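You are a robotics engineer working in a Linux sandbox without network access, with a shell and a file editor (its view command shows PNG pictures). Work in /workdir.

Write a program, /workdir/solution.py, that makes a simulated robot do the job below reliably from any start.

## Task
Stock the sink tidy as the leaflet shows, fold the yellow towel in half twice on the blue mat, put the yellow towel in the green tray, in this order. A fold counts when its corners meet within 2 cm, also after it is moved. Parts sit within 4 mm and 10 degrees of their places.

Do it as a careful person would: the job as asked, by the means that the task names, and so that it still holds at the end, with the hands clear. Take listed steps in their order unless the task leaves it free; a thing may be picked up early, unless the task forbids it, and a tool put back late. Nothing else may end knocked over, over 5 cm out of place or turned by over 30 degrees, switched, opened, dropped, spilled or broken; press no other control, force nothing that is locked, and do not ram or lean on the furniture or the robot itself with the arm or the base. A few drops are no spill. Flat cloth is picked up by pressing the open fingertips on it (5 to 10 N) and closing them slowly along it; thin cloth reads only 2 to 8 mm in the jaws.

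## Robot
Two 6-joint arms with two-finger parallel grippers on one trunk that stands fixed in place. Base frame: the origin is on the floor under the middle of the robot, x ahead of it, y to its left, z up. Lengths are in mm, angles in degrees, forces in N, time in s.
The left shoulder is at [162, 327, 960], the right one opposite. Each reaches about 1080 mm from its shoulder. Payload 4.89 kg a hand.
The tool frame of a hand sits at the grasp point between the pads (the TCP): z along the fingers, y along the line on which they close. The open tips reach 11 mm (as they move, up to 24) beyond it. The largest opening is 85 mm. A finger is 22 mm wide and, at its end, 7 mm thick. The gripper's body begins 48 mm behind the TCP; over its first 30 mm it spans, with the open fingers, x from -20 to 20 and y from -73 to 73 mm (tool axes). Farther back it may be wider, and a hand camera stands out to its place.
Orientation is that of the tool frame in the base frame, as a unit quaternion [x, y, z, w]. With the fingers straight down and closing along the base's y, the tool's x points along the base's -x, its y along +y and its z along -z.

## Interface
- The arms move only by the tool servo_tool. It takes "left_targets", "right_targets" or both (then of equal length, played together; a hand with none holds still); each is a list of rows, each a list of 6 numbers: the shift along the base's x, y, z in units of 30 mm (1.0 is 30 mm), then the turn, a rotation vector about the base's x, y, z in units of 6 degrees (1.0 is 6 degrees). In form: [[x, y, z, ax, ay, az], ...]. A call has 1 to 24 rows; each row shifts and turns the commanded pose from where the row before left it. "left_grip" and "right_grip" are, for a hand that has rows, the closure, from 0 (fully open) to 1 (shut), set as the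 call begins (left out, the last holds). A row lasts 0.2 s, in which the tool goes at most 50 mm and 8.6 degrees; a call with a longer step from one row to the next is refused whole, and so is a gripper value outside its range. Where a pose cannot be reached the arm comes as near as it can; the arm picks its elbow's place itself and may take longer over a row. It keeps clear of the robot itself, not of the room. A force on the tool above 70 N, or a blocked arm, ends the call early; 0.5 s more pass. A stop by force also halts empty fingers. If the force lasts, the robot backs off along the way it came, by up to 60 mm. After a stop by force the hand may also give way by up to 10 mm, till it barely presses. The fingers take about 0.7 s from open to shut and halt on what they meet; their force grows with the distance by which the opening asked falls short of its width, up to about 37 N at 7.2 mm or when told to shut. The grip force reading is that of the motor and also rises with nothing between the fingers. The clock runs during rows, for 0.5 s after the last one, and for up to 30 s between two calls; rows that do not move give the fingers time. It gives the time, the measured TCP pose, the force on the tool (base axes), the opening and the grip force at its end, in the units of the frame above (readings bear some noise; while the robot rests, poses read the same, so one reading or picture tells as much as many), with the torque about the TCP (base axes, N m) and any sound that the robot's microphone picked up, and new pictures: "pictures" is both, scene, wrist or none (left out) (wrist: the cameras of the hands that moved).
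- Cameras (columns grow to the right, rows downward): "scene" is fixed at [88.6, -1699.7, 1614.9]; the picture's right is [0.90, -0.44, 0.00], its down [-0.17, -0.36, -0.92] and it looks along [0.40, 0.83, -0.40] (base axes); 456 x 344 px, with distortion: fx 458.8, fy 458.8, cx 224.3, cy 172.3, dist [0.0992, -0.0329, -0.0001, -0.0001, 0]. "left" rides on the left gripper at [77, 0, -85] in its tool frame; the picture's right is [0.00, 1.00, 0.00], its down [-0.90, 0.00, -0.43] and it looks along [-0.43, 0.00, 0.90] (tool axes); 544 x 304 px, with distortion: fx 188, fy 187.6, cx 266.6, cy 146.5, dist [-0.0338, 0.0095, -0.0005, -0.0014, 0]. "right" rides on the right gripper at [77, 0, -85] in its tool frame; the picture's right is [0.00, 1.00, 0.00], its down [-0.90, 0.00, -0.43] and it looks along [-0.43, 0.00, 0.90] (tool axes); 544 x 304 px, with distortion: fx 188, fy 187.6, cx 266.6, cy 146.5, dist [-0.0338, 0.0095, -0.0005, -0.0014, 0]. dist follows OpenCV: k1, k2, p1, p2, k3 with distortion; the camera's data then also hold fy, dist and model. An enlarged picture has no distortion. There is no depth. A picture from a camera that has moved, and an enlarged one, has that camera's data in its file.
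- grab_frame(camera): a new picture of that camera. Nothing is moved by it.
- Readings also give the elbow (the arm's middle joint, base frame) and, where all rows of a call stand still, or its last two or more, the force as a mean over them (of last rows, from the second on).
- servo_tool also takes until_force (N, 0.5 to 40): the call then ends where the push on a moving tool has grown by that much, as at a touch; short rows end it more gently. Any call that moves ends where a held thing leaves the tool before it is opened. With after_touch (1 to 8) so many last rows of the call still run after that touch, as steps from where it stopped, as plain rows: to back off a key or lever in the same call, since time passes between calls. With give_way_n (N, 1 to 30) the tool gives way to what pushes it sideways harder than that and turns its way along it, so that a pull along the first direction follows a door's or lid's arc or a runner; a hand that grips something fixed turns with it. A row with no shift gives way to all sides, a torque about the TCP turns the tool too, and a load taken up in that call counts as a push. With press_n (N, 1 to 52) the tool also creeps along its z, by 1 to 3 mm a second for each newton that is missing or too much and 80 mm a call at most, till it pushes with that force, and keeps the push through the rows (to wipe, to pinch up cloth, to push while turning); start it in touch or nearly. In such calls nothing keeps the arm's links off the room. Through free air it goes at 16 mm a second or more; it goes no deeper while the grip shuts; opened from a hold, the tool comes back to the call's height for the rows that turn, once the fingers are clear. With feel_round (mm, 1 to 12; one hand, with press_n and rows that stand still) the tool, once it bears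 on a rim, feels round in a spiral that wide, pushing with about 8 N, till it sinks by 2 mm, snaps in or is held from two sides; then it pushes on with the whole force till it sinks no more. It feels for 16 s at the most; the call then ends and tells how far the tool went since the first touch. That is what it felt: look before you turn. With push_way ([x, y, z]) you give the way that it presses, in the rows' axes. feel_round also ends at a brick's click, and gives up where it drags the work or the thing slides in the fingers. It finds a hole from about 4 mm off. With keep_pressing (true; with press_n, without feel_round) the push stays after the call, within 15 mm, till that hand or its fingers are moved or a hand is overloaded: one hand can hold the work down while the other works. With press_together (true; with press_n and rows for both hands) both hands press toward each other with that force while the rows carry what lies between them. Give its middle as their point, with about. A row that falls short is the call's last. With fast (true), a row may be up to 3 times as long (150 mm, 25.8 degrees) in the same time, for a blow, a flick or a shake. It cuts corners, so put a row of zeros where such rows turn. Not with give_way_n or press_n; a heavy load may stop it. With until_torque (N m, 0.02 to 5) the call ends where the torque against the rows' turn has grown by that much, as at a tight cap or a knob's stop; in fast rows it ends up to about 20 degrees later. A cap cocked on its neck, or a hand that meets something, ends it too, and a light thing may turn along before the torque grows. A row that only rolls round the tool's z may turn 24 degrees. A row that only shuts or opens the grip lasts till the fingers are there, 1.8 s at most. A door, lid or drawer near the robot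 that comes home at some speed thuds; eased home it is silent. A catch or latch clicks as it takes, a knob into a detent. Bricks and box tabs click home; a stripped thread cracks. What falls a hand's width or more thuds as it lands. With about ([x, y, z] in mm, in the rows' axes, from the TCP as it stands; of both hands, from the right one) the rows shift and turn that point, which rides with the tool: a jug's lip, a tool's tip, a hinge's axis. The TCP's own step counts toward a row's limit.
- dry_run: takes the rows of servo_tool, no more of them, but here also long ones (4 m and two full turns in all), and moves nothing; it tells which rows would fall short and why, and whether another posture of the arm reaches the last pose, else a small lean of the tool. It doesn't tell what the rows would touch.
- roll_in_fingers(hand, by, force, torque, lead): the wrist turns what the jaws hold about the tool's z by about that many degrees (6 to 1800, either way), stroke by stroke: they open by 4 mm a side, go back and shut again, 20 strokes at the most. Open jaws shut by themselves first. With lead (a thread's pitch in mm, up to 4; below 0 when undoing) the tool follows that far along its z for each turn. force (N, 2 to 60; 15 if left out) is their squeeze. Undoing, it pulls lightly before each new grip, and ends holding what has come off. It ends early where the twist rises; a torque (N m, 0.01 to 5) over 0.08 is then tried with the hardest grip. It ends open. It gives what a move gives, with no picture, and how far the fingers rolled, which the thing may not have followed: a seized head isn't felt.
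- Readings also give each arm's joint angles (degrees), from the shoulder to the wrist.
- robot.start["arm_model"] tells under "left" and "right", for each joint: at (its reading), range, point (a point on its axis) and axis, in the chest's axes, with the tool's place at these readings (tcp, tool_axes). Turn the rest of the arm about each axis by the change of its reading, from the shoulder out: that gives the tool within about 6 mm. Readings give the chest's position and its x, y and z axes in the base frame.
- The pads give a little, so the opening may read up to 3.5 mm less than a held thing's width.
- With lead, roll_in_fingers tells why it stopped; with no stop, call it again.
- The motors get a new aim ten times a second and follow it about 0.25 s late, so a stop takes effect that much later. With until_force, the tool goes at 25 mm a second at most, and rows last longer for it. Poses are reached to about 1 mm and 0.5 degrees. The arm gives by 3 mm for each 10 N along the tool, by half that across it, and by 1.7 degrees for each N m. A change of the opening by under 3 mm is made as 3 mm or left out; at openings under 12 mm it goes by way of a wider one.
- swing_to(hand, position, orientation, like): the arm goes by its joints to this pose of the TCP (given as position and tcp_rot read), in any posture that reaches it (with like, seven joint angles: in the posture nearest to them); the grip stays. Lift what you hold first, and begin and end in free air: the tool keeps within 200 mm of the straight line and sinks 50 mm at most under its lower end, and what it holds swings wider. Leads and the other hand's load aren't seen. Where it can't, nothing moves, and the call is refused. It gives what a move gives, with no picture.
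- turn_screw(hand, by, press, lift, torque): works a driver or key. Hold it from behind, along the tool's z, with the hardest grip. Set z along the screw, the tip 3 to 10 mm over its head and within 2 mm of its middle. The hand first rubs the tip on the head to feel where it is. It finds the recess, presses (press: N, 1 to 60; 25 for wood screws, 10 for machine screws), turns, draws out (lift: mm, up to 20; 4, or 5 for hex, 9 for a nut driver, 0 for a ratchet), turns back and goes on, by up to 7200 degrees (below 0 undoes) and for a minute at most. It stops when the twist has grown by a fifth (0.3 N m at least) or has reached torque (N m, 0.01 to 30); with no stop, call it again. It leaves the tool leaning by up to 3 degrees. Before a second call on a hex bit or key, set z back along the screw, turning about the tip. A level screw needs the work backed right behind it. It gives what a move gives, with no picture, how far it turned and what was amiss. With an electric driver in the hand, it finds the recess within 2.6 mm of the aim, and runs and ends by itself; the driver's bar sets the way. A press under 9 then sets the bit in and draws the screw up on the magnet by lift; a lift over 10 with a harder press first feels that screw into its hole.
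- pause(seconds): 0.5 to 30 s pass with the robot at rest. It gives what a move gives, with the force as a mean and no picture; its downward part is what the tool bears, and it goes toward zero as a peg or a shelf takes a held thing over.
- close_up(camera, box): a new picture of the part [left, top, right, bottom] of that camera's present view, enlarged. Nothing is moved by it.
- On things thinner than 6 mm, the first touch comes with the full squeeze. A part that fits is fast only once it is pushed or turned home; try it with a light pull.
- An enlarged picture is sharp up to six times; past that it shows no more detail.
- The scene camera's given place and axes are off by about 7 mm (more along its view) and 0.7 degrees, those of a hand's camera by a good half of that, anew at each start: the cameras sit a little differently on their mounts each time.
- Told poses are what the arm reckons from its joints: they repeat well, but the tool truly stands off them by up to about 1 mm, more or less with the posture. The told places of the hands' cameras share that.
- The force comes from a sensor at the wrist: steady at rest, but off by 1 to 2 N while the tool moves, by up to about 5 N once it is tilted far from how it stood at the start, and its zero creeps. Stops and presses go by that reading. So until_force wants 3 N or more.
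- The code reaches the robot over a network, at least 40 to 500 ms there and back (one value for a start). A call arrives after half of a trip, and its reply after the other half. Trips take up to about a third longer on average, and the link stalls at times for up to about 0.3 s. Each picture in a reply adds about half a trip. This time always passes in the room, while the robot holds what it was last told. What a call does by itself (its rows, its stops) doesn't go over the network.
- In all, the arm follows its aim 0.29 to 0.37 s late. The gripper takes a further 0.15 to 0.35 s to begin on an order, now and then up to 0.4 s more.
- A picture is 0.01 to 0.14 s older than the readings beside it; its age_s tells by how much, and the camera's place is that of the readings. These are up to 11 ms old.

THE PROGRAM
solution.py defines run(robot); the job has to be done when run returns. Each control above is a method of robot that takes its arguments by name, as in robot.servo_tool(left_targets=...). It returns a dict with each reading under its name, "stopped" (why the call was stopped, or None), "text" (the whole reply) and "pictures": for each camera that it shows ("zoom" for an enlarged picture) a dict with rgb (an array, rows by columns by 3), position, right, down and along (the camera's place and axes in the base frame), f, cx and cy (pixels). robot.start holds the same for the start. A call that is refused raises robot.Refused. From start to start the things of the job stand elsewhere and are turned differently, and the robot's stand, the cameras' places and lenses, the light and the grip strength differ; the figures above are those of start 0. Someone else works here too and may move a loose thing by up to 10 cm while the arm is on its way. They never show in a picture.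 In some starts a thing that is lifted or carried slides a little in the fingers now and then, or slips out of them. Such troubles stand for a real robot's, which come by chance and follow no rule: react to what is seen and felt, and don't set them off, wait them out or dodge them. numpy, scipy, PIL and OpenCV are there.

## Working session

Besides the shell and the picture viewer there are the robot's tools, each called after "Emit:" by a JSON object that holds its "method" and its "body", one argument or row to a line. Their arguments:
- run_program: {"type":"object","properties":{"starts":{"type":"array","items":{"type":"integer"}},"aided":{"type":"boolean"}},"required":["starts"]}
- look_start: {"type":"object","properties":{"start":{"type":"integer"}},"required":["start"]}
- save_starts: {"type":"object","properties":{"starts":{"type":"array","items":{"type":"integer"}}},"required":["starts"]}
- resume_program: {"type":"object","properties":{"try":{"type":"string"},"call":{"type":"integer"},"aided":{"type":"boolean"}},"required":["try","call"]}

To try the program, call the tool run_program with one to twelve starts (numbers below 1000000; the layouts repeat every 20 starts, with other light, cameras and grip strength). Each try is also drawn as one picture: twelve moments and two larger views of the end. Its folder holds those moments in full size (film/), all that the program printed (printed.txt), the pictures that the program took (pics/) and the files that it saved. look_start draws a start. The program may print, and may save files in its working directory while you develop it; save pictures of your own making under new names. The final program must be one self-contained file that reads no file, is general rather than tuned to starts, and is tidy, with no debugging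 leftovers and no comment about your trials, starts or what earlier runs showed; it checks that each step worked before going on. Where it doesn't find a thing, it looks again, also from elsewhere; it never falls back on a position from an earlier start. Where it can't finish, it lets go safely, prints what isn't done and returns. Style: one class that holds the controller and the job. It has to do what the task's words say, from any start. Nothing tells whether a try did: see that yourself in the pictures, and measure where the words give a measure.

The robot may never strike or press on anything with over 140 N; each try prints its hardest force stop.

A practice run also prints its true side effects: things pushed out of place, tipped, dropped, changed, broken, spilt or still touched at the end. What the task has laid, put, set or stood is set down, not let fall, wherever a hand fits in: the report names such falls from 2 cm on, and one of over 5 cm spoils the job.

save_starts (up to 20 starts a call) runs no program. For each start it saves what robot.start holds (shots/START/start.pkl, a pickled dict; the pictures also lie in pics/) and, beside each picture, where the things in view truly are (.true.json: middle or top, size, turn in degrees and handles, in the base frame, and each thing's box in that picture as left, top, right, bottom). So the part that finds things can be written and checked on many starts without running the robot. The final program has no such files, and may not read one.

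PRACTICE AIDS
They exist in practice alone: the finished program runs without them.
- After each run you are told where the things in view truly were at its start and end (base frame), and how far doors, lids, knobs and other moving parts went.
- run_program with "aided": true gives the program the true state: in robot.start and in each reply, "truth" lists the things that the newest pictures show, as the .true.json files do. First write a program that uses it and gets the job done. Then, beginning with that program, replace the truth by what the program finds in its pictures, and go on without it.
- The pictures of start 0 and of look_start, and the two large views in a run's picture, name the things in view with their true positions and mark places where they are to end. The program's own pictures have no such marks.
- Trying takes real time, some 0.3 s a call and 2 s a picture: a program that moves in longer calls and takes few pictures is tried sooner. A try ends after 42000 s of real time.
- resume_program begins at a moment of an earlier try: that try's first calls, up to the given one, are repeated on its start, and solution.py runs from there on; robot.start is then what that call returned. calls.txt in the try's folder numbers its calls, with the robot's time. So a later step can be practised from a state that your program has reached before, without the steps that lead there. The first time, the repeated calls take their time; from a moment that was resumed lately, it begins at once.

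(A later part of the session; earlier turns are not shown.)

```bash
cd /workdir && ls && wc -l src/*.py && cat src/cloth.py
```

```text
__pycache__
bench.py
build.py
dev2.py
dev3.py
dev4.py
dev5.py
dev6.py
dev7.py
devlib.py
mont.py
pics
runs
shots
solution.py
src
start0
tmp
   698 src/cloth.py
    28 src/job.py
   256 src/motion.py
   370 src/sight.py
   266 src/tidy.py
    74 src/towel.py
  1692 total
import itertools
from sight import *

WIDTH, LENGTH = 290.0, 392.0
HALF = 202.0
MARGIN = 30.0
DEPTH = 275.0
LAYER = 1.06
BRINK = -18.5
JUT = 22.0
JUTS = (19, 24, 29)
HEM, CREASE = (1, 42), (2, 50)
SLANT = 10.0
SCOOP = 52.0
DRAW = 372.0
FREE = 375.0


class Cloth:
    @staticmethod
    def grid(middle, half, z):
        x, y = np.meshgrid(*(np.arange(-half, half + 1.0) + value for value in middle))
        return np.dstack([x, y, 0 * x + z])

    def top_view(self, picture, middle, half, z=TABLE + 2):
        """The mat about a spot as seen from above, a pixel a millimetre: how surely each point shows the towel,
        shows the bare table, and shows one of the towel's white lines."""
        grid = self.grid(middle, half, z)
        pixels = self.project(picture, grid)
        rgb = self.sample(picture["rgb"].astype(np.float32), pixels)
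        red, green, blue = cv2.split(rgb * self.gains[picture["hand"]] + 6)
        clear = self.sample(picture["clear"], pixels) > 0.99
        warmth, depth = (red - blue) / (red + blue), (grid[..., :2] - self.origin) @ self.back
        redness, on_mat = (red - green) / np.maximum(green - blue, 8), depth > 3
        yellow = (red > 0.9 * green) & np.where(on_mat, (green > 1.42 * blue) & (redness < 0.72), (green > 1.8 * blue) & (redness < 0.55))
        glare = (rgb[..., :2].min(-1) > 205) & (rgb[..., 2] < rgb[..., 0] + 4) & (depth < 415) & (on_mat | (redness < 0.3))
        behind = grid[..., :2] - grid[0, 0, :2] + (7 - depth[..., None]) * self.back
        glare &= on_mat | (depth < BRINK - 3) | (self.sample((yellow | glare).astype(np.float32), behind) > 0.5)
        labels = cv2.connectedComponents(cv2.morphologyEx((yellow | glare).astype(np.uint8), cv2.MORPH_OPEN, np.ones((3, 3))))[1]
        solid = (labels > 0) & (np.bincount(labels.ravel(), yellow.ravel()) > 30)[labels]
        near = cv2.morphologyEx(solid.astype(np.uint8), cv2.MORPH_CLOSE, cv2.getStructuringElement(cv2.MORPH_ELLIPSE, (21, 21))) > 0
        towel = clear & (solid | near & ((warmth > 0.02) | (rgb.min(-1) > 235)))
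        full = cv2.dilate(warmth * solid, np.ones((13, 13)))
        stripe = np.clip(2.5 * (1 - warmth / np.maximum(full, 0.1)) - 0.5, 0, 1) * towel
        return np.dstack([towel, clear & ~towel, stripe]).astype(np.float32)

    def find_corners(self, picture, middle, half):
        """The towel's corners that lie flat and free on the table, best first, as (score, [x, y, first, second]):
        the towel lies anticlockwise from the first edge's bearing to the second's. A true corner is sharp and
        shows a plain square within two white lines."""
        layers = self.top_view(picture, middle, half)
        towel, bare, stripe = cv2.split(cv2.GaussianBlur(layers, (0, 0), 1.0))
        share = cv2.filter2D(layers[..., 0], -1, cv2.getStructuringElement(cv2.MORPH_ELLIPSE, (37, 37)) / 1030)
        run = np.arange(3.0, 32, 2)
        square = np.stack(np.meshgrid(run[1:9], run[1:9]), -1).reshape(-1, 2)

        def mean(layer, points, places):
            places = np.atleast_2d(places)
            edges = self.heading(places[:, 2:]).transpose(1, 2, 0)
            return self.sample(layer, places[:, None, :2] + np.asarray(points) @ edges).mean(1)

        def beside(off):
            return np.c_[run, off + 0 * run], np.c_[off + 0 * run, run]

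        found = []
        grid = np.stack(np.meshgrid(*[np.linspace(-1, 1, 5)] * 4), -1).reshape(-1, 4) * [1, 1, 2.5, 2.5]
        for contour in cv2.findContours(layers[..., 0].astype(np.uint8), cv2.RETR_EXTERNAL, cv2.CHAIN_APPROX_NONE)[0]:
            rim = contour[:, 0]
            shares = share[rim[:, 1], rim[:, 0]]
            lowest = np.min([np.roll(shares, k) for k in range(-8, 9)], 0)
            for k in np.flatnonzero((shares == lowest) & (shares < 0.4) & (len(rim) > 150)):
                inward = self.bearing(rim[(k + 20) % len(rim)] + rim[k - 20] - 2.0 * rim[k])
                place = np.r_[rim[k], inward - 43, inward + 43]
                for span in (5, 2.5, 1.2, 0.6):
                    tries = place + span * grid
                    fits = mean(towel, np.vstack(beside(1.5)), tries) + mean(bare, np.vstack(beside(-1.5)), tries) - 1
                    fits -= np.maximum(np.abs(tries[:, 3] - tries[:, 2] - 86) - 6, 0) / 80
                    place = tries[np.argmax(fits)]
                lines = np.max([[mean(stripe, line, place)[0] for line in beside(off)] for off in range(24, 37)], 0)
                faults = 3 * mean(stripe, square, place) + 1.5 - mean(bare, np.vstack(beside(-8)), place)
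                faults -= mean(towel, [(2, 2), (1.5, 4), (4, 1.5)], place) / 2
                found.append((fits.max() + lines.mean() / 2 + lines.min() / 2 - faults[0], place + [*(middle - half), 0, 0]))
        found.sort(key=lambda corner: -corner[0])
        return [(score, place) for k, (score, place) in enumerate(found)
                if all(np.linalg.norm((place - better)[:2]) > 10 for _, better in found[:k])]

    def look_down(self, hand, middle, reach):
        return self.look(hand, self.ring(TABLE, reach) + [*middle, 0])

    def find_outlines(self, hand, middle, reach, whole=False):
        """The outlines of the towel's pieces about a spot, as a hand's camera shows them, the largest first. A whole
        outline also runs along what hides the towel."""
        towel, bare, stripe = cv2.split(self.top_view(self.look_down(hand, middle, reach), middle, reach))
        self.stripes = stripe, middle - reach
        contours = cv2.findContours(towel.astype(np.uint8), cv2.RETR_EXTERNAL, cv2.CHAIN_APPROX_NONE)[0]
        rims = [contour[:, 0] for contour in sorted(contours, key=cv2.contourArea, reverse=True)] or [np.zeros((0, 2), int)]
        bare = cv2.dilate(bare, np.ones((3, 3))) > 0
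        return [rim[whole | bare[rim[:, 1], rim[:, 0]]] + middle - reach for rim in rims]

    def margin(self, start, end, inward):
        """By how much the nearest white line of the newest view lies farther inside an edge than it does inside a hem."""
        (stripe, corner), offsets = self.stripes, np.arange(-27.0, 28)
        points = np.linspace(start, end, 30) + (MARGIN + offsets[:, None, None]) * inward - corner
        return offsets[np.argmax(np.convolve(self.sample(stripe, points).mean(1) - np.abs(offsets) / 300, np.ones(7), "same"))]

    def tips_of(self, rim, chord):
        """The tips of an outline, sharpest first, as (point, bearing into the cloth, angle)."""
        first, second = (np.degrees(np.arctan2(*(np.roll(rim, step, 0) - rim).T[::-1])) for step in (chord, -chord))
        angle = (second - first) % 360
        sharp = (angle > 24) & (angle < 122) & (angle == np.min([np.roll(angle, k) for k in range(-10, 11)], 0))
        tips = []
        for k in np.flatnonzero(sharp & (len(rim) > 4 * chord)):
            close, inward = np.roll(rim, 8 - k, 0)[:17], first[k] + angle[k] / 2
            tips.append((close[np.argmin(close @ self.heading(inward))], inward, angle[k]))
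        return sorted(tips, key=lambda tip: tip[2])

    def find_tip(self, hand, near, way, reach=40, chord=22):
        """The tip of the towel, within reach of a spot, that points along `way` and sticks out farthest, or None."""
        tips = [tip for rim in self.find_outlines(hand, near, reach + 35, True) if len(rim) for tip in self.tips_of(rim, chord)
                if np.linalg.norm(tip[0] - near) < reach and self.unit(way) @ self.heading(tip[1]) < -0.5]
        return max(tips, key=lambda tip: tip[0] @ way, default=None)

    def look_over(self, hand, middle, height):
        self.park(OTHER[hand])
        self.view(hand, middle, height, self.near_turn(self.bearing(self.aside), 0, 180))
        if self.mounts[hand][1] < 0.52:
            self.calibrate(hand)

    def find_brink(self, hand):
        """Sights the front edges of the mat and the table from close by."""
        def put(points, tries):
            return self.placed(points, np.c_[self.spot(0) + tries[:, :1] * self.back, self.bearing(self.back) + tries[:, 1]])

        outline = self.lines(*[[(depth, -170, TABLE), (depth, 170, TABLE)] for depth in (0, BRINK)], pitch=4)
        self.park(OTHER[hand])
        self.view(hand, self.spot(65), 90, self.near_turn(self.bearing(self.back), 10, 180))
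        self.calibrate(hand)
        (shift, turn), _ = self.snap(self.look(hand), outline, put, np.zeros(2), (18, 2))
        front, self.back = self.spot(shift), self.heading(self.bearing(self.back) + turn)
        self.aside = self.left_of(self.back)
        self.origin = front - self.lane * self.aside

    def depth(self, point):
        return (point[..., :2] - self.origin) @ self.back

    def find_tray(self, hand):
        """Sights the green tray from above."""
        middle = self.blocks["green tray"][0]
        self.look_over(hand, middle, 280)
        picture = self.look(hand)
        filled = self.tint(picture, ["green", "moss"])
        green = np.min([self.sample(filled, self.project(picture, self.grid(middle, 300, TABLE + z))) for z in (10, 28)], 0)
        box = self.patch(green > 0.5, self.grid(middle, 300, 0), 20000)
        if box is None:
            raise Trouble("the green tray was not found")
        self.blocks["green tray"] = (*box, TABLE + 28)

    def spot(self, depth, across=0.0):
        """A point of the mat: so far behind its front edge, and so far to the left of the free lane's middle."""
        return self.origin + depth * self.back + (self.lane + across) * self.aside

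    def find_lane(self, corners, depth=0.0, slant=0.0):
        """Chooses the strip of the mat to work on: near both arms, and so that an outline with these corners (back,
        left, up), turned and set so far back, is clear of the trays and what stands on them."""
        self.lane, lanes = 0.0, np.arange(-330, 331, 3.0)
        rim = self.lines([*corners, corners[0]], pitch=15)[0]
        rim = self.placed(np.vstack([rim, rim * [1, 0.4, 1]]), [*self.spot(depth), self.bearing(self.back) + slant])
        rim[..., 2] = np.where(rim[..., 2] > 0, TABLE + rim[..., 2], 0)
        rims = rim + lanes[:, None, None] * np.r_[self.aside, 0]
        away = np.linalg.norm(rims.mean(1)[:, :2] - (600, -80), axis=1)
        self.lane = lanes[np.argmin(away / 5 - np.minimum(self.distance(rims).min(1), 30))]

    def over(self, depth, across, height, yaw, lean=(0.0, 0.0)):
        return self.pose(self.spot(depth, across), TABLE + height, yaw, lean), None

    @staticmethod
    def tilt(layers, gap):
        """The roll at which one finger stands on so many layers of cloth, and the other on the mat."""
        return np.degrees(np.arcsin(layers * LAYER / (gap + 7)))

    def pinch_poses(self, grips, kind, flip):
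        """The poses at which pinches begin, pitched as far as it takes to keep all their stages in reach."""
        (layers, opening), wishes, rolls = kind, {}, {}
        first = self.tilt(layers, opening)
        for hand, (point, inward, yaw) in grips.items():
            rolls[hand] = first if inward @ (point - [60, 420 * SIDE[hand]]) > 0 else self.tilt(layers, 16) + 2
            wishes[hand] = self.pose(point + inward * opening / 2, TABLE + 1, yaw, inward * rolls[hand]), self.heading(yaw)
        poses = self.fit(wishes, opening, flip)
        for hand, q in poses.items():
            pitch = q[4:] @ wishes[hand][1]
            q += np.r_[wishes[hand][1] * np.clip(pitch / 1.5, -8, 8), 11 * abs(np.sin(np.radians(pitch))), 0, (first - rolls[hand]) * grips[hand][1]]
        return poses

    def load(self, hand):
        return np.r_[self.state[hand + "_ft_force"], self.state[hand + "_wrist_torque"]]

    def pinch(self, grips, kind):
        """Pinches up cloth for {hand: (where the outer finger sets down, the way to the inner one, yaw)}. The inner
        finger pins the layers while the outer one slides on the mat and arches them; the torque tells whether
        both bear. Returns whether each hand holds cloth."""
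        def imbalance(hand):
            (x, y), load = grips[hand][1], self.load(hand) - free[hand]
            lever = (1000 * load[3:5] @ [y, -x] - TIP * load[:2] @ [x, y]) / max(load[2], 3)
            return np.clip(lever / (self.state[hand + "_finger_gap"] / 2 + 3.5), -1, 1) - 0.2

        def stroke(gap, shift, rolls):
            count, order = max(1, int(shift / 2.5)), {}
            for hand, (_, (x, y), _) in grips.items():
                row = np.r_[np.array([x, y, 0]) * (shift - TIP * np.radians(rolls(hand))) / 30, np.array([y, -x, 0]) * rolls(hand) / 6]
                order.update({hand + "_targets": [(row / count).tolist()] * count + STILL * 2, hand + "_grip": 1 - gap / 85})
            self.must(self.servo(press_n=10, **order)["stopped"])

        (layers, opening), poses = kind, self.pinch_poses(grips, kind, False)
        gaps = np.linspace(opening, 16, round((opening - 4) / 12))
        for hand in sorted(poses, key=lambda hand: np.linalg.norm((self.where(hand) - poses[hand])[:2])):
            self.travel(hand, poses[hand] + [0, 0, 50, 0, 0, 0], gaps[0], TABLE + 80)
        self.must(self.move({hand: [q + [0, 0, 18, 0, 0, 0]] for hand, q in poses.items()}, step=18, rest=2))
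        free = {hand: self.load(hand) for hand in grips}
        self.must(self.move({hand: [q + [0, 0, 6, 0, 0, 0], q] for hand, q in poses.items()}, step=18))
        stroke(gaps[0], 0, lambda hand: self.tilt(layers, gaps[0]) - self.where(hand)[4:] @ grips[hand][1])
        for _ in range(5):
            if all(abs(imbalance(hand)) < 0.35 and self.load(hand)[2] - free[hand][2] > 6 for hand in grips):
                break
            stroke(gaps[0], 0, lambda hand: imbalance(hand) * (0.3 + abs(imbalance(hand)) / 2))
        for before, gap in zip(gaps, gaps[1:]):
            stroke(gap, (before - gap) / 2 + 5 * (gap == gaps[-1]),
                   lambda hand: self.tilt(layers, gap) - self.tilt(layers, before) + imbalance(hand) / 2)
        stroke(0, 0, lambda hand: 2)
        self.move({hand: [self.where(hand) + [0, 0, 4, 0, 0, 0]] for hand in grips}, gap=0, rest=2)
        return self.holds(grips, 2.25 * layers - 0.5)

    def holds(self, hands, least=0.5):
        return all(self.state[hand + "_finger_gap"] > least for hand in hands)

    def let_go(self, hands, opening=32, way=(0, 0)):
        self.jaws(hands, opening, rows=2)
        now = {hand: self.where(hand) for hand in hands}
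        above = self.fit({hand: (q + [*np.multiply(way, 15), 90, 0, 0, 0], None) for hand, q in now.items()}, opening)
        self.move({hand: [q + [*np.multiply(way, 5), 28, 0, 0, 0], above[hand]] for hand, q in now.items()}, step=22)

    def hover(self, grips, kind, flip=False):
        """Brings the hands above their grips, to look from close by. Returns their yaws."""
< truncated lines 270-494 >
...ver the cloth and keeps it from arching."""
        opening = 70
        wish = self.pose(start - self.back * opening / 2, TABLE - 2, self.bearing(self.aside), -self.back * self.tilt(8, opening))
        first = self.fit({hand: (wish, self.aside)}, opening, True)[hand]
        first[2] += 11 * abs(np.sin(np.radians(first[4:] @ self.aside)))
        last = first + [*(end - start), 0, 0, 0, 0]
        self.travel(hand, first + [0, 0, 50, 0, 0, 0], opening, TABLE + 70)
        self.must(self.move({hand: [first + [0, 0, 12, 0, 0, 0], first]}, step=16))
        self.must(self.move({hand: [first, first, last]}, step=8, rest=1, press_n=4, push_way=[0, 0, -1]))
        self.must(self.move({hand: [last + [*(4 * self.back), up, 0, 0, 0] for up in (8, 70)]}, step=24))

    def jut_out(self, hand, middle, side, width, jut):
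        """Slides the folded towel by its back edge till its front corner on that side juts out so far over the table's
        edge. Returns its corners; those at the front that droop or are unclear are reckoned from the back ones."""
        slant = SLANT
        for attempt in range(5):
            rim, corners, flaws = self.find_quad(hand, middle, slant)
            if not attempt:
                self.check_fold(corners, width)
            middle, edge = sum(corners.values()) / 4, corners[1, -side] - corners[1, side]
            slant = self.near_turn(self.bearing(edge) - self.bearing(self.aside), 0, 180)
            for j in (1, -1):
                if flaws[-1, j] > 12 or self.depth(corners[-1, j]) < BRINK:
                    corners[-1, j] = corners[1, j] - HALF * self.heading(self.bearing(self.back) + slant)
            lack = self.depth(corners[-1, side]) - BRINK + jut
            if lack < 5:
                return corners
            room = self.distance(np.c_[np.linspace(corners[-1, side], corners[1, side], 9), np.zeros(9)]).min()
            turn = np.clip((8 - side * slant) / 20, 0, 1)
            point = corners[1, side] + edge / 2 + turn * (27 * self.unit(edge) - edge / 2)
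            way = side * self.aside * np.clip((room - 10) / lack, -0.3, 0.4 * turn) - self.back
            start = rim[np.argmin(np.linalg.norm(rim - point, axis=1))] - 12 * way
            self.shove(hand, start, start + way * max(self.depth(start) - (BRINK - jut + HALF - 9), 20))
            middle -= lack / 2 * self.back
        raise Trouble("the towel could not be slid to the table's edge")

    def scoop_poses(self, corner, spot, bearing, yaw, opening):
        """The way of the open fingers, pointing along a bearing, under a corner that juts out over the table's edge:
        the lower one rises close by that edge, and stops where the jaws will shut on `spot`."""
        (cos, sin), inward = self.heading(SCOOP), self.heading(bearing)
        half, short, oblique = opening / 2, 13 * (opening / 85) ** 2, inward @ self.aside
        catch = corner + 17 * np.sign((spot - corner) @ self.aside) * self.aside
        catch += self.back * (BRINK - 4.5 - 11 * abs(oblique) - self.depth(catch)) + inward * (half * cos + short * sin)
        away, low = catch - 36 * inward - 8 * self.back, 15 - 0.79 * opening
        swept = catch + self.back * min(0, (spot - catch) @ self.back)
        return np.array([self.pose(point, TABLE + up + half * sin - short * cos, yaw, SCOOP * inward)
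                         for point, up in ((away, 50), (away, low), (catch, low), (swept, 7), (spot, 7))])

    def scoop_cost(self, hand, poses, opening):
        balls, radii, slack = self.arm(hand, poses, opening)
        return 4 * max(0, 6 - (self.distance(balls) - radii).min()) + 4 * max(0, 12 - slack.min())

    def scoop(self, hand, poses, opening, layers):
        """Takes all layers of a jutting corner by their faces. Backs out, and returns False, where it has missed some."""
        self.travel(hand, poses[0], opening, TABLE + 70)
        self.must(self.move({hand: poses[1:3]}, step=15))
        self.must(self.move({hand: poses[3:]}, step=9, rest=1))
        self.jaws([hand], 0, rows=3)
        if self.holds([hand], 0.8 * layers):
            return True
        self.jaws([hand], opening)
        self.must(self.move({hand: poses[-2::-1]}, step=15))
        return False

    def flatten(self, anew):
        """Lays the towel out again, from one end and then from the other, till its back edge lies flat and free; with
        `anew` it does so at least once. Returns that edge's ends."""
        for attempt in range(4):
            rim, corners, flaws = self.find_quad("right", self.spot(170))
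            ends = self.by_hand(corners[1, 1], corners[1, -1])
            _, width, out = self.facing(ends, self.back)
            if cv2.contourArea(rim.astype(np.float32)) < 0.36 * WIDTH * LENGTH:
                self.spread_out()
                continue
            if attempt >= anew and max(abs(width - WIDTH), flaws[1, 1], flaws[1, -1], abs(self.margin(*ends.values(), -out))) < 14:
                return ends
            self.find_lane([(depth, across, 0) for depth, across in ((0, -150), (0, 162), (240, 162), (240, -150))])
            poses, way = self.take_edge(ends, self.back)(self.edge(28))
            self.draw_up(poses, way, DRAW - 25)
            self.glide(poses, way, [(-270, 70), (-190, 24)], step=36)
            self.let_go(HANDS, way=-way)
            corners = self.find_quad("right", self.spot(170))[1]
            self.lay_forward(self.take_edge(self.by_hand(corners[-1, 1], corners[-1, -1]), way, WIDTH)(self.edge(DEPTH))[0])
        raise Trouble("the towel does not lie flat")

    def sight_tail(self, tail, way):
        """The ends of the towel's lower edge that is to lie at `tail`, from what of it is not over the brink, and
        the flaw of its inner corner."""
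        outer, inner = sorted(HANDS, key=lambda hand: self.depth(tail[hand]))
        along = self.unit(tail[outer] - tail[inner])
        rim = self.find_outlines(inner, tail[inner] + 45 * along, 115)[0]
        corner, flaw = self.square_corner(rim, way, -along)
        rim = np.vstack([rim, self.find_outlines(outer, tail[outer] - 80 * along, 105)[0]])
        ahead, run = np.array([way, along]) @ (rim[self.depth(rim) > BRINK - 18] - corner).T
        hem = (run > 100) & (run < WIDTH - 30) & (np.abs(ahead) < 5 + run / 8)
        slope = np.median(ahead[hem] / run[hem]) if hem.sum() > 20 else 0
        return {inner: corner, outer: corner + WIDTH * (along + slope * way) + 4 * way}, flaw

    def fold_once(self, ends):
        """Hangs the towel from the ends of its back edge, draws it up till its lower end lies at the front, aslant
        and with the left corner jutting out, and turns the held edge over onto that."""
        place = self.take_edge(ends, self.back, WIDTH)
        depth, half = BRINK - JUT + WIDTH / 2 * self.heading(SLANT)[1], WIDTH / 2
        self.find_lane([(0, -half, 0), (0, half + 14, 0), (200, half + 14, 0), (DRAW, half - 20, 45), (DRAW, -half, 45),
                        (200, -half, 0)], depth, SLANT)
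        tail, more = self.edge(depth, SLANT), -np.inf
        outer, inner = sorted(HANDS, key=lambda hand: self.depth(tail[hand]))
        poses, way = place(tail)
        arch, extra = [(-305, 115), (-232, 165), (-150, 105), (-108, 77)], 0
        for attempt in range(6):
            if more <= 0:
                self.draw_up(poses, way, DRAW + extra)
            else:
                self.glide(poses, way, [*arch[-2::-1], (-DRAW - extra, 45)], step=26)
            self.glide(poses, way, arch, step=26, rest=1)
            seen, flaw = self.sight_tail(tail, way)
            ahead = {hand: (seen[hand] - tail[hand]) @ way for hand in HANDS}
            more = 0.6 * ahead[outer] + 0.4 * ahead[inner] if flaw < 16 or attempt > 2 else 0
            if 0 < abs(more) < 7:
                poses, way = place(seen)
                for hand, q in poses.items():
                    q[:2] -= way * np.clip(FREE - DRAW - extra - ahead[hand], -6, 35)
                self.glide(poses, way, [(-75, 55)], step=20)
                return self.land(poses, way, HEM[1] - 8)
            extra = np.clip(extra + more, -60, 25)
        raise Trouble("the towel's lower half did not lie flat")

    def fold_twice(self):
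        """Turns one half of the doubled towel over onto the other: one hand scoops up the open corner, and the
        other pinches the closed one."""
        kind = CREASE
        front, rear = self.near, OTHER[self.near]
        for jut in JUTS:
            corners = self.jut_out(rear, self.spot(60, 20), 1, WIDTH + 8, jut)
            held, far = ({front: corners[-1, j], rear: corners[1, j]} for j in (1, -1))
            way = self.facing(held, -self.aside)[2]
            along = self.unit(held[rear] - held[front])
            yaws = {hand: self.near_turn(self.bearing(way) + 90, self.azimuth(hand, held[hand]), 180) for hand in HANDS}
            self.park(rear)
            spot = held[front] + 42 * way + 14 * along
            plans = {skew: self.scoop_poses(held[front], spot, self.bearing(way) + skew, yaws[front] + skew, 56) for skew in (0, 10, 20, 30)}
            skew = min(plans, key=lambda skew: skew / 2 + self.scoop_cost(front, plans[skew], 56))
            if self.scoop(front, plans[skew], 56, 2):
                break
        else:
            raise Trouble("the towel's open corner was not gripped")
        spots, yaws[front] = {front: spot}, yaws[front] + skew
        for _ in range(3):
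            yaw = self.hover({rear: (held[rear] - 4 * way - 20 * along, way, yaws[rear])}, kind, flip=True)[rear]
            held[rear] = (self.find_end(rear, held[rear], -way, along, 30) or [held[rear]])[0]
            if self.pinch({rear: (held[rear] - 4 * way - 20 * along, way, yaw)}, kind):
                break
            self.let_go([rear], way=-way)
        else:
            raise Trouble("the towel's closed corner was not gripped")
        spots[rear], yaws[rear] = held[rear] + (kind[1] - 8) * way - 20 * along, yaw
        offsets = {front: np.array([27, 11]), rear: np.array([kind[1] - 11, -20])}

        def over(ends, share, height):
            """The hands' poses at a share of their way to the mirror images of their spots at these ends."""
            edge = self.unit(ends[rear] - ends[front])
            out = self.facing(ends, way)[2]
            turn = self.near_turn(self.bearing(out) - self.bearing(way), 0)
            return {hand: self.pose(spots[hand] + share * (ends[hand] + offsets[hand] @ [-out, edge] - spots[hand]), TABLE + height,
                                    yaws[hand] + share * (turn - 2 * skew * (hand == front))) for hand in HANDS}

        self.must(self.follow([{hand: (q, None) for hand, q in over(far, share, height).items()}
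                               for share, height in ((0.06, 40), (0.27, 74), (0.57, 83), (0.8, 57))], step=22, rest=1))
        inset = kind[1] - 8
        self.land({hand: q + [*way * inset, 0, 0, 0, 0] for hand, q in over(far, 1, 0).items()}, way, inset)

    def plan_carry(self, hand, corner, diagonal):
        """The best scoop for the folded towel's open corner, the hand's pose as the towel hangs, its last pose in the
        tray and the way it goes there. Where the fingers come in askew to the diagonal, the hand is then pitched so that
        this hangs plumb. It stays tipped as in the scoop, for setting it upright would shift the layers."""
        middle, angle = self.blocks["green tray"][:2]
        plans = []
        for skew, off, lean in itertools.product((0, 10, 20, 30), (0, -8, 8), np.arange(SCOOP, 10, -8)):
            inward, final = diagonal - skew, self.near_turn(angle, self.bearing(self.back), 180) + 36.5 + off
            turn, way = self.near_turn(final - inward, 0), -self.heading(final)
            yaw = self.near_turn(inward - 90, self.azimuth(hand, corner) - turn / 2, 180)
            poses = self.scoop_poses(corner, corner + 54 * self.heading(diagonal), inward, yaw, 72)
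            hang, last = (self.tipped(self.pose(point, FOOT, yaw + by, skew * self.heading(inward + by - 90)), lean * self.heading(inward + by))
                          for point, by in ((poses[-1], 0), (middle + 72 * way, turn)))
            free, slack = self.room(hand, [last + [*(ahead * way), up, 0, 0, 0] for ahead, up in ((-216, 245), (0, 70), (45, 70))], 22)
            cost = 2 * max(0, 12 - slack.min()) + 2 * max(0, 12 - free.min()) + self.scoop_cost(hand, poses, 72)
            plans.append((cost + skew / 2 + abs(off) - lean, poses, hang, last, way))
        return min(plans, key=lambda plan: plan[0])[1:]

    def put_in_tray(self):
        """Scoops up the four corners together and trails the hanging towel into the green tray."""
        hand = "right"
        for jut in JUTS:
            corners = self.jut_out(hand, self.spot(90, -50), -1, WIDTH / 2 + 6, jut)
            self.find_tray(hand)
            poses, hang, last, way = self.plan_carry(hand, corners[-1, -1], self.bearing(corners[1, 1] - corners[-1, -1]))
            if self.scoop(hand, poses, 72, 4):
                break
        else:
            raise Trouble("the towel's four corners were not gripped")
        self.glide({hand: hang}, self.unit(poses[-1, 4:]), [(14, 75), (45, 150), (90, 240)], step=26)
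        self.blocks["green tray"] = (*self.blocks["green tray"][:3], FOOT)
        self.glide({hand: last}, way, [(-216, 250)], step=30, rest=1)
        self.glide({hand: last}, way, [(-216, 230), (-213, 214), (-176, 194), (-92, 125), (-25, 48), (0, 34)], step=24)
        self.jaws([hand], 22)
        self.must(self.follow([{hand: (last + [*way * ahead, up, 0, 0, 0], None)} for ahead, up in ((42, 46), (48, 95))], step=12, gap=22))
        corners = self.find_quad(hand, self.blocks["green tray"][0], self.bearing(-way) - 36.5 - self.bearing(self.back))[1]
        self.check_fold(corners, WIDTH / 2 + 6)

    def lay_off(self):
        """Lays the towel back on the mat, if a hand holds it."""
        now = {hand: self.where(hand) for hand in HANDS if self.laden(hand)}
        for hand in HANDS:
            if hand not in now and self.state[hand + "_finger_gap"] < 20:
                self.let_go([hand])
        if now:
            shift = self.back * (DEPTH - np.mean([self.depth(q) for q in now.values()]))
            self.lay_forward({hand: self.pose(q[:2] + shift, TABLE, q[3]) for hand, q in now.items()})

    def fold_towel(self):
        self.find_lane([(0, -WIDTH / 2, 0), (0, WIDTH / 2 + 12, 0), (DEPTH, WIDTH / 2 - 12, 0), (DEPTH, -WIDTH / 2 - 22, 0)])
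        self.find_brink(self.near)
        for attempt in range(4):
            try:
                if not attempt:
                    self.spread_out()
                self.fold_once(self.flatten(attempt > 0))
                return self.fold_twice()
            except (Trouble, self.robot.Refused) as trouble:
                print(f"Trying again: {trouble}.")
                self.lay_off()
        raise Trouble("the towel is not folded")
```

```bash
cd /workdir && sed -n 208,435p src/cloth.py
```

```text
            for hand, (_, (x, y), _) in grips.items():
                row = np.r_[np.array([x, y, 0]) * (shift - TIP * np.radians(rolls(hand))) / 30, np.array([y, -x, 0]) * rolls(hand) / 6]
                order.update({hand + "_targets": [(row / count).tolist()] * count + STILL * 2, hand + "_grip": 1 - gap / 85})
            self.must(self.servo(press_n=10, **order)["stopped"])

        (layers, opening), poses = kind, self.pinch_poses(grips, kind, False)
        gaps = np.linspace(opening, 16, round((opening - 4) / 12))
        for hand in sorted(poses, key=lambda hand: np.linalg.norm((self.where(hand) - poses[hand])[:2])):
            self.travel(hand, poses[hand] + [0, 0, 50, 0, 0, 0], gaps[0], TABLE + 80)
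        self.must(self.move({hand: [q + [0, 0, 18, 0, 0, 0]] for hand, q in poses.items()}, step=18, rest=2))
        free = {hand: self.load(hand) for hand in grips}
        self.must(self.move({hand: [q + [0, 0, 6, 0, 0, 0], q] for hand, q in poses.items()}, step=18))
        stroke(gaps[0], 0, lambda hand: self.tilt(layers, gaps[0]) - self.where(hand)[4:] @ grips[hand][1])
        for _ in range(5):
            if all(abs(imbalance(hand)) < 0.35 and self.load(hand)[2] - free[hand][2] > 6 for hand in grips):
                break
            stroke(gaps[0], 0, lambda hand: imbalance(hand) * (0.3 + abs(imbalance(hand)) / 2))
        for before, gap in zip(gaps, gaps[1:]):
            stroke(gap, (before - gap) / 2 + 5 * (gap == gaps[-1]),
                   lambda hand: self.tilt(layers, gap) - self.tilt(layers, before) + imbalance(hand) / 2)
        stroke(0, 0, lambda hand: 2)
        self.move({hand: [self.where(hand) + [0, 0, 4, 0, 0, 0]] for hand in grips}, gap=0, rest=2)
        return self.holds(grips, 2.25 * layers - 0.5)

    def holds(self, hands, least=0.5):
        return all(self.state[hand + "_finger_gap"] > least for hand in hands)

    def let_go(self, hands, opening=32, way=(0, 0)):
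        self.jaws(hands, opening, rows=2)
        now = {hand: self.where(hand) for hand in hands}
        above = self.fit({hand: (q + [*np.multiply(way, 15), 90, 0, 0, 0], None) for hand, q in now.items()}, opening)
        self.move({hand: [q + [*np.multiply(way, 5), 28, 0, 0, 0], above[hand]] for hand, q in now.items()}, step=22)

    def hover(self, grips, kind, flip=False):
        """Brings the hands above their grips, to look from close by. Returns their yaws."""
        opening = kind[1]
        poses = self.fit({hand: (q + [0, 0, 80, 0, 0, 0], None) for hand, q in self.pinch_poses(grips, kind, flip).items()}, opening)
        for hand in sorted(poses, key=lambda hand: np.linalg.norm((self.where(hand) - poses[hand])[:2])):
            self.travel(hand, poses[hand], opening)
        return {hand: q[3] for hand, q in poses.items()}

    def glide(self, poses, way, path, **options):
        """Moves the hands together through places (ahead along `way`, up) counted from these poses."""
        self.must(self.follow([{hand: (q + [*way * ahead, up, 0, 0, 0], None) for hand, q in poses.items()} for ahead, up in path], **options))
        if not self.holds(poses):
            raise Trouble("the towel slipped out of the fingers")

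    def corner_grip(self, hand, corner, final):
        """The grip on a flat corner after which the edge in the jaws' line points to the mat's front once the
        hand's yaw is `final`."""
        second, arm = (corner[2] + corner[3]) / 2 + 45, corner[:2] - [60, 420 * SIDE[hand]]
        skew = np.clip(self.near_turn(self.bearing(arm) + 90 - second, 0, 180), -15, 15) * np.clip(np.linalg.norm(arm) / 50 - 18, 0, 1)
        inward = self.heading(second + skew)
        yaw = self.near_turn(final + second + skew - self.bearing(-self.back), self.azimuth(hand, corner))
        return {hand: (corner[:2] + (14 + skew / 3) * self.heading(corner[2]) - (5 + abs(skew) / 5) * inward, inward, yaw)}

    def take_first(self, hand, corner, final):
        """Pinches a flat corner of the lying towel."""
        def grip(corner):
            return self.corner_grip(hand, corner, final)

        def best(middle, half, picture):
            return next((place for score, place in self.find_corners(picture, middle, half)
                         if score > 0.7 and abs(grip(place)[hand][2] - self.azimuth(hand, place)) < 170), None)

        for _ in range(5):
            self.hover(grip(corner), HEM)
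            seen = best(corner[:2], 70, self.look_down(hand, corner[:2], 75))
            if seen is None:
                self.follow([{hand: (self.where(hand) + [0, 0, 130, 0, 0, 0], None)}], rest=1)
                corner = best(corner[:2], 190, self.look_down(hand, corner[:2], 190))
                if corner is None:
                    break
            elif self.pinch(grip(seen), HEM):
                return
            else:
                self.let_go([hand], 40)
        raise Trouble("no corner of the towel could be taken")

    def straddle(self, hand, tip, other):
        """Sets the open jaws round a narrow tip of the towel, leaning clear of the other hand's pose. Returns the
        yaw that turns the tip's root towards the other hand in the hang, or None."""
        yaw = self.near_turn(tip[1], self.azimuth(hand, tip[0]), 180)
        self.travel(hand, self.options(hand, self.pose(tip[0], TABLE + 80, yaw))[0][0], 38)
        tip = self.find_tip(hand, tip[0], -self.heading(tip[1]), 30, 30)
        if tip is None:
            return None
        yaw, way = self.near_turn(tip[1], yaw, 180), self.heading(tip[1])
        pitches = np.arange(-40, 41, 4.0)
        point = tip[0] + 8 * way
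        poses = np.array([self.pose(point, TABLE + 1.5 + 11 * abs(np.sin(np.radians(pitch))), yaw, pitch * way) for pitch in pitches])
        apart = self.apart(*((poses, other[None]) if hand == "left" else (other[None], poses)), 38)
        goal = poses[np.argmin(np.abs(pitches) + 4 * np.maximum(0, [[22], [10], [10]] - np.array([apart, *self.room(hand, poses, 38)])).sum(0))]
        self.must(self.move({hand: [goal + [0, 0, 60, 0, 0, 0]]}, gap=38))
        self.must(self.move({hand: [goal + [0, 0, 15, 0, 0, 0], goal]}, step=16))
        return yaw + self.near_turn(self.bearing(self.back) - tip[1], 0) - 45

    def stretch(self, hand, shift):
        """Parts the hands till the edge between them is taut. Returns how far apart they are."""
        self.move({hand: [self.where(hand) + [*shift, 0, 0, 0, 0]]}, step=4.4, until_force=3.5)
        return np.linalg.norm((self.where("left") - self.where("right"))[:2]) * self.holds(HANDS)

    def lay_forward(self, poses, sag={}):
        """Lowers the hanging towel from these poses and trails it towards the robot, so that its other end lies
        flat. Piles up the rest. Some hands may sag."""
        sagging = {hand: q - [0, 0, sag.get(hand, 0), 0, 0, 0] for hand, q in poses.items()}
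        depth = np.mean([self.depth(q) for q in poses.values()])
        self.glide(sagging, -self.back, [(0, 417)], step=30, rest=1)
        self.glide(sagging, -self.back, [(0, 400), (24, 381), (90, 346), (245, 240)], step=30)
        self.glide(poses, -self.back, [(depth - 55, 150), (depth - 72, 24)], step=36)
        self.let_go(poses, way=-self.back)

    def spread_out(self):
        """Hangs the towel from two corners and lays it down towards the robot."""
        near, far = self.near, OTHER[self.near]
        final = self.near_turn(self.bearing(self.aside), 85 - 20 * SIDE[far], 180)
        middle, sag = self.spot(200), 45
        self.look_over(near, middle, 300)
        corners = self.find_corners(self.look_down(near, middle, 280), middle, 290)
        if not corners:
            raise Trouble("no corner of the towel was seen")
        best = corners[0][1]
        tips = [tip for tip in self.tips_of(self.find_outlines(near, middle, 280, True)[0], 30)
                if np.linalg.norm(tip[0] - best[:2]) > 100 and tip[2] > 40 and self.distance(np.r_[tip[0], 0]) > 40]
        other = self.options(far, self.pose(best, TABLE, self.corner_grip(far, best, final)[far][2]))[0][0]
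        second = self.straddle(near, tips[0], other) if tips else None
        if second is None:
            raise Trouble("no second tip of the towel was seen")
        self.take_first(far, best, final)
        self.jaws([near], 0)
        if not self.holds(HANDS):
            self.let_go(HANDS)
            raise Trouble("the towel's tip was not gripped")

        def abreast(depth, span, height):
            return {far: self.over(depth, -span / 2, height, final), near: self.over(depth, span / 2, height, second)}

        lifted = {hand: self.where(hand) + [0, 0, 70, 0, 0, 0] for hand in HANDS}
        turning = {hand: (q + abreast(220, 210, 270)[hand][0]) / 2 for hand, q in lifted.items()}
        apart = turning[far][:2] - turning[near][:2]
        for hand, sign in ((far, 1), (near, -1)):
            turning[hand][:2] += sign * (200 * self.unit(apart) - apart) / 2
        self.follow([*({hand: (q, None) for hand, q in poses.items()} for poses in (lifted, turning)), abreast(220, 210, 270),
                     abreast(DEPTH, 225, 420)], step=36, rest=1)
        span = self.stretch(near, 78 * self.aside)
        if not 246 < span < 300:
            raise Trouble("the hands do not hold a short edge of the towel")
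        self.lay_forward({hand: q for hand, (q, _) in abreast(DEPTH, np.sqrt((span - 6) ** 2 - sag ** 2), 0).items()}, {near: sag})

    @staticmethod
    def square_corner(rim, way, side):
        """Where those edges of an outline meet that face `way` and `side`, and how far it strays from a square
        corner there."""
        if not len(rim):
            return np.zeros(2), np.inf
        axes = np.array([way, side])
        rim = rim @ axes.T
        tip = rim[np.argmax(rim.sum(1))]
        runs = [rim[(np.abs(tip[1 - k] - rim[:, 1 - k] - 33) < 19) & (rim[:, k] > tip[k] - 28), k] for k in (0, 1)]
        if min(map(len, runs)) < 12:
            return np.linalg.solve(axes, tip), np.inf
        corner = np.array([np.median(run) for run in runs])
        return np.linalg.solve(axes, corner), max(np.linalg.norm(corner - tip), *(np.ptp(np.percentile(run, [10, 90])) for run in runs))

    def find_end(self, hand, near, way, side, reach):
        """The towel's corner within reach of a spot, as square_corner gives it, or None."""
        corner, flaw = self.square_corner(self.find_outlines(hand, near, reach + 60)[0], way, side)
        return (corner, flaw) if flaw < np.inf and np.linalg.norm(corner - near) < reach + 5 else None

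    def sight_ends(self, ends, way, reach=40):
        """Has each hand's camera find its end {hand: point} of an edge that faces `way`, as find_end does."""
        middle, _, out = self.facing(ends, way)
        return {hand: self.find_end(hand, point, out, self.unit(point - middle), reach) for hand, point in ends.items()}

    def facing(self, ends, way):
        """The middle of an edge, its length, and the way that it faces."""
        across = self.left_of(self.unit(ends["left"] - ends["right"]))
        return sum(ends.values()) / 2, np.linalg.norm(ends["left"] - ends["right"]), across * np.sign(across @ way)

    def find_quad(self, hand, middle, slant=0.0):
        """Sights the lying towel from above. Returns its outline, its corners, keyed by (1 for the back or -1,
        1 for the left or -1), and their flaws."""
        self.look_over(hand, middle, 260)
        rim = self.find_outlines(hand, middle, 240)[0]
        if len(rim) < 200:
            raise Trouble("the towel is not where it was")
        back = self.heading(self.near_turn(cv2.minAreaRect(rim.astype(np.float32))[2], self.bearing(self.back) + slant, 90))
        seen = {(i, j): self.square_corner(rim, i * back, j * self.left_of(back)) for i in (1, -1) for j in (1, -1)}
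        return rim, *({key: corner[k] for key, corner in seen.items()} for k in (0, 1))

    def check_fold(self, corners, width):
        """Makes sure, by the folded towel's outline and by the white lines of its top layer, that the layers end together."""
        corner, left, back = corners[-1, -1], corners[1, 1] - corners[1, -1], corners[1, -1] - corners[-1, -1]
        margins = self.margin(corner, corner + 0.6 * left, self.unit(back)), self.margin(corner, corner + back, self.unit(left))
        if max(*np.abs(margins), abs(np.linalg.norm(left) - width) - 5, abs(np.linalg.norm(back) - HALF - 7) - 8) > 21:
            raise Trouble("the corners of the folded towel do not meet")

    def by_hand(self, left, right):
        """The ends of an edge, the left one first, given to the hands."""
        return dict(zip(HANDS, (left, right) if self.aside @ [-1, 1] > 0 else (right, left)))

    def edge(self, depth, slant=0.0):
        """The ends of a short edge across the lane."""
        half = WIDTH / 2 * self.heading(self.bearing(self.aside) + slant)
        return self.by_hand(self.spot(depth) + half, self.spot(depth) - half)

    def take_edge(self, ends, way, width=0):
        """Pinches the towel's edge that faces `way` near its ends. Returns a function that gives the hands' poses on
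        the mat at another, opposite edge, so wide, and the way that this one faces."""
        def grips(yaws):
            middle, _, out = self.facing(ends, way)
            spots = {hand: point + 5 * out + np.outer(np.arange(18, 50, 4), self.unit(middle - point)) for hand, point in ends.items()}
            return {hand: (row[np.argmax(np.minimum(self.distance(np.c_[row - 24 * out, np.full(8, TABLE + 20)]), 24))], -out,
                           self.near_turn(self.bearing(out) + 90, yaws[hand], 180)) for hand, row in spots.items()}

        def place(target):
            goal, _, faces = self.facing(target, -out)
            turn = self.near_turn(self.bearing(-faces) - self.bearing(out), 0)
            sides = {hand: (q[:2] - middle) @ self.left_of(out) for hand, q in now.items()}
            return {hand: self.pose(goal + self.left_of(-faces) * (sides[hand] + np.sign(sides[hand]) * slack / 2), TABLE, q[3] + turn,
                                    self.heading(q[3] + turn) * (q[4:] @ self.heading(q[3]))) for hand, q in now.items()}, faces

        for _ in range(3):
            yaws = self.hover(grips(dict.fromkeys(HANDS, 0)), HEM, flip=True)
            ends = {hand: end[0] if end else ends[hand] for hand, end in self.sight_ends(ends, way).items()}
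            if self.pinch(grips(yaws), HEM):
                (middle, length, out), now = self.facing(ends, way), {hand: self.where(hand) for hand in HANDS}
                slack = np.clip(width - length, 1, 10)
```

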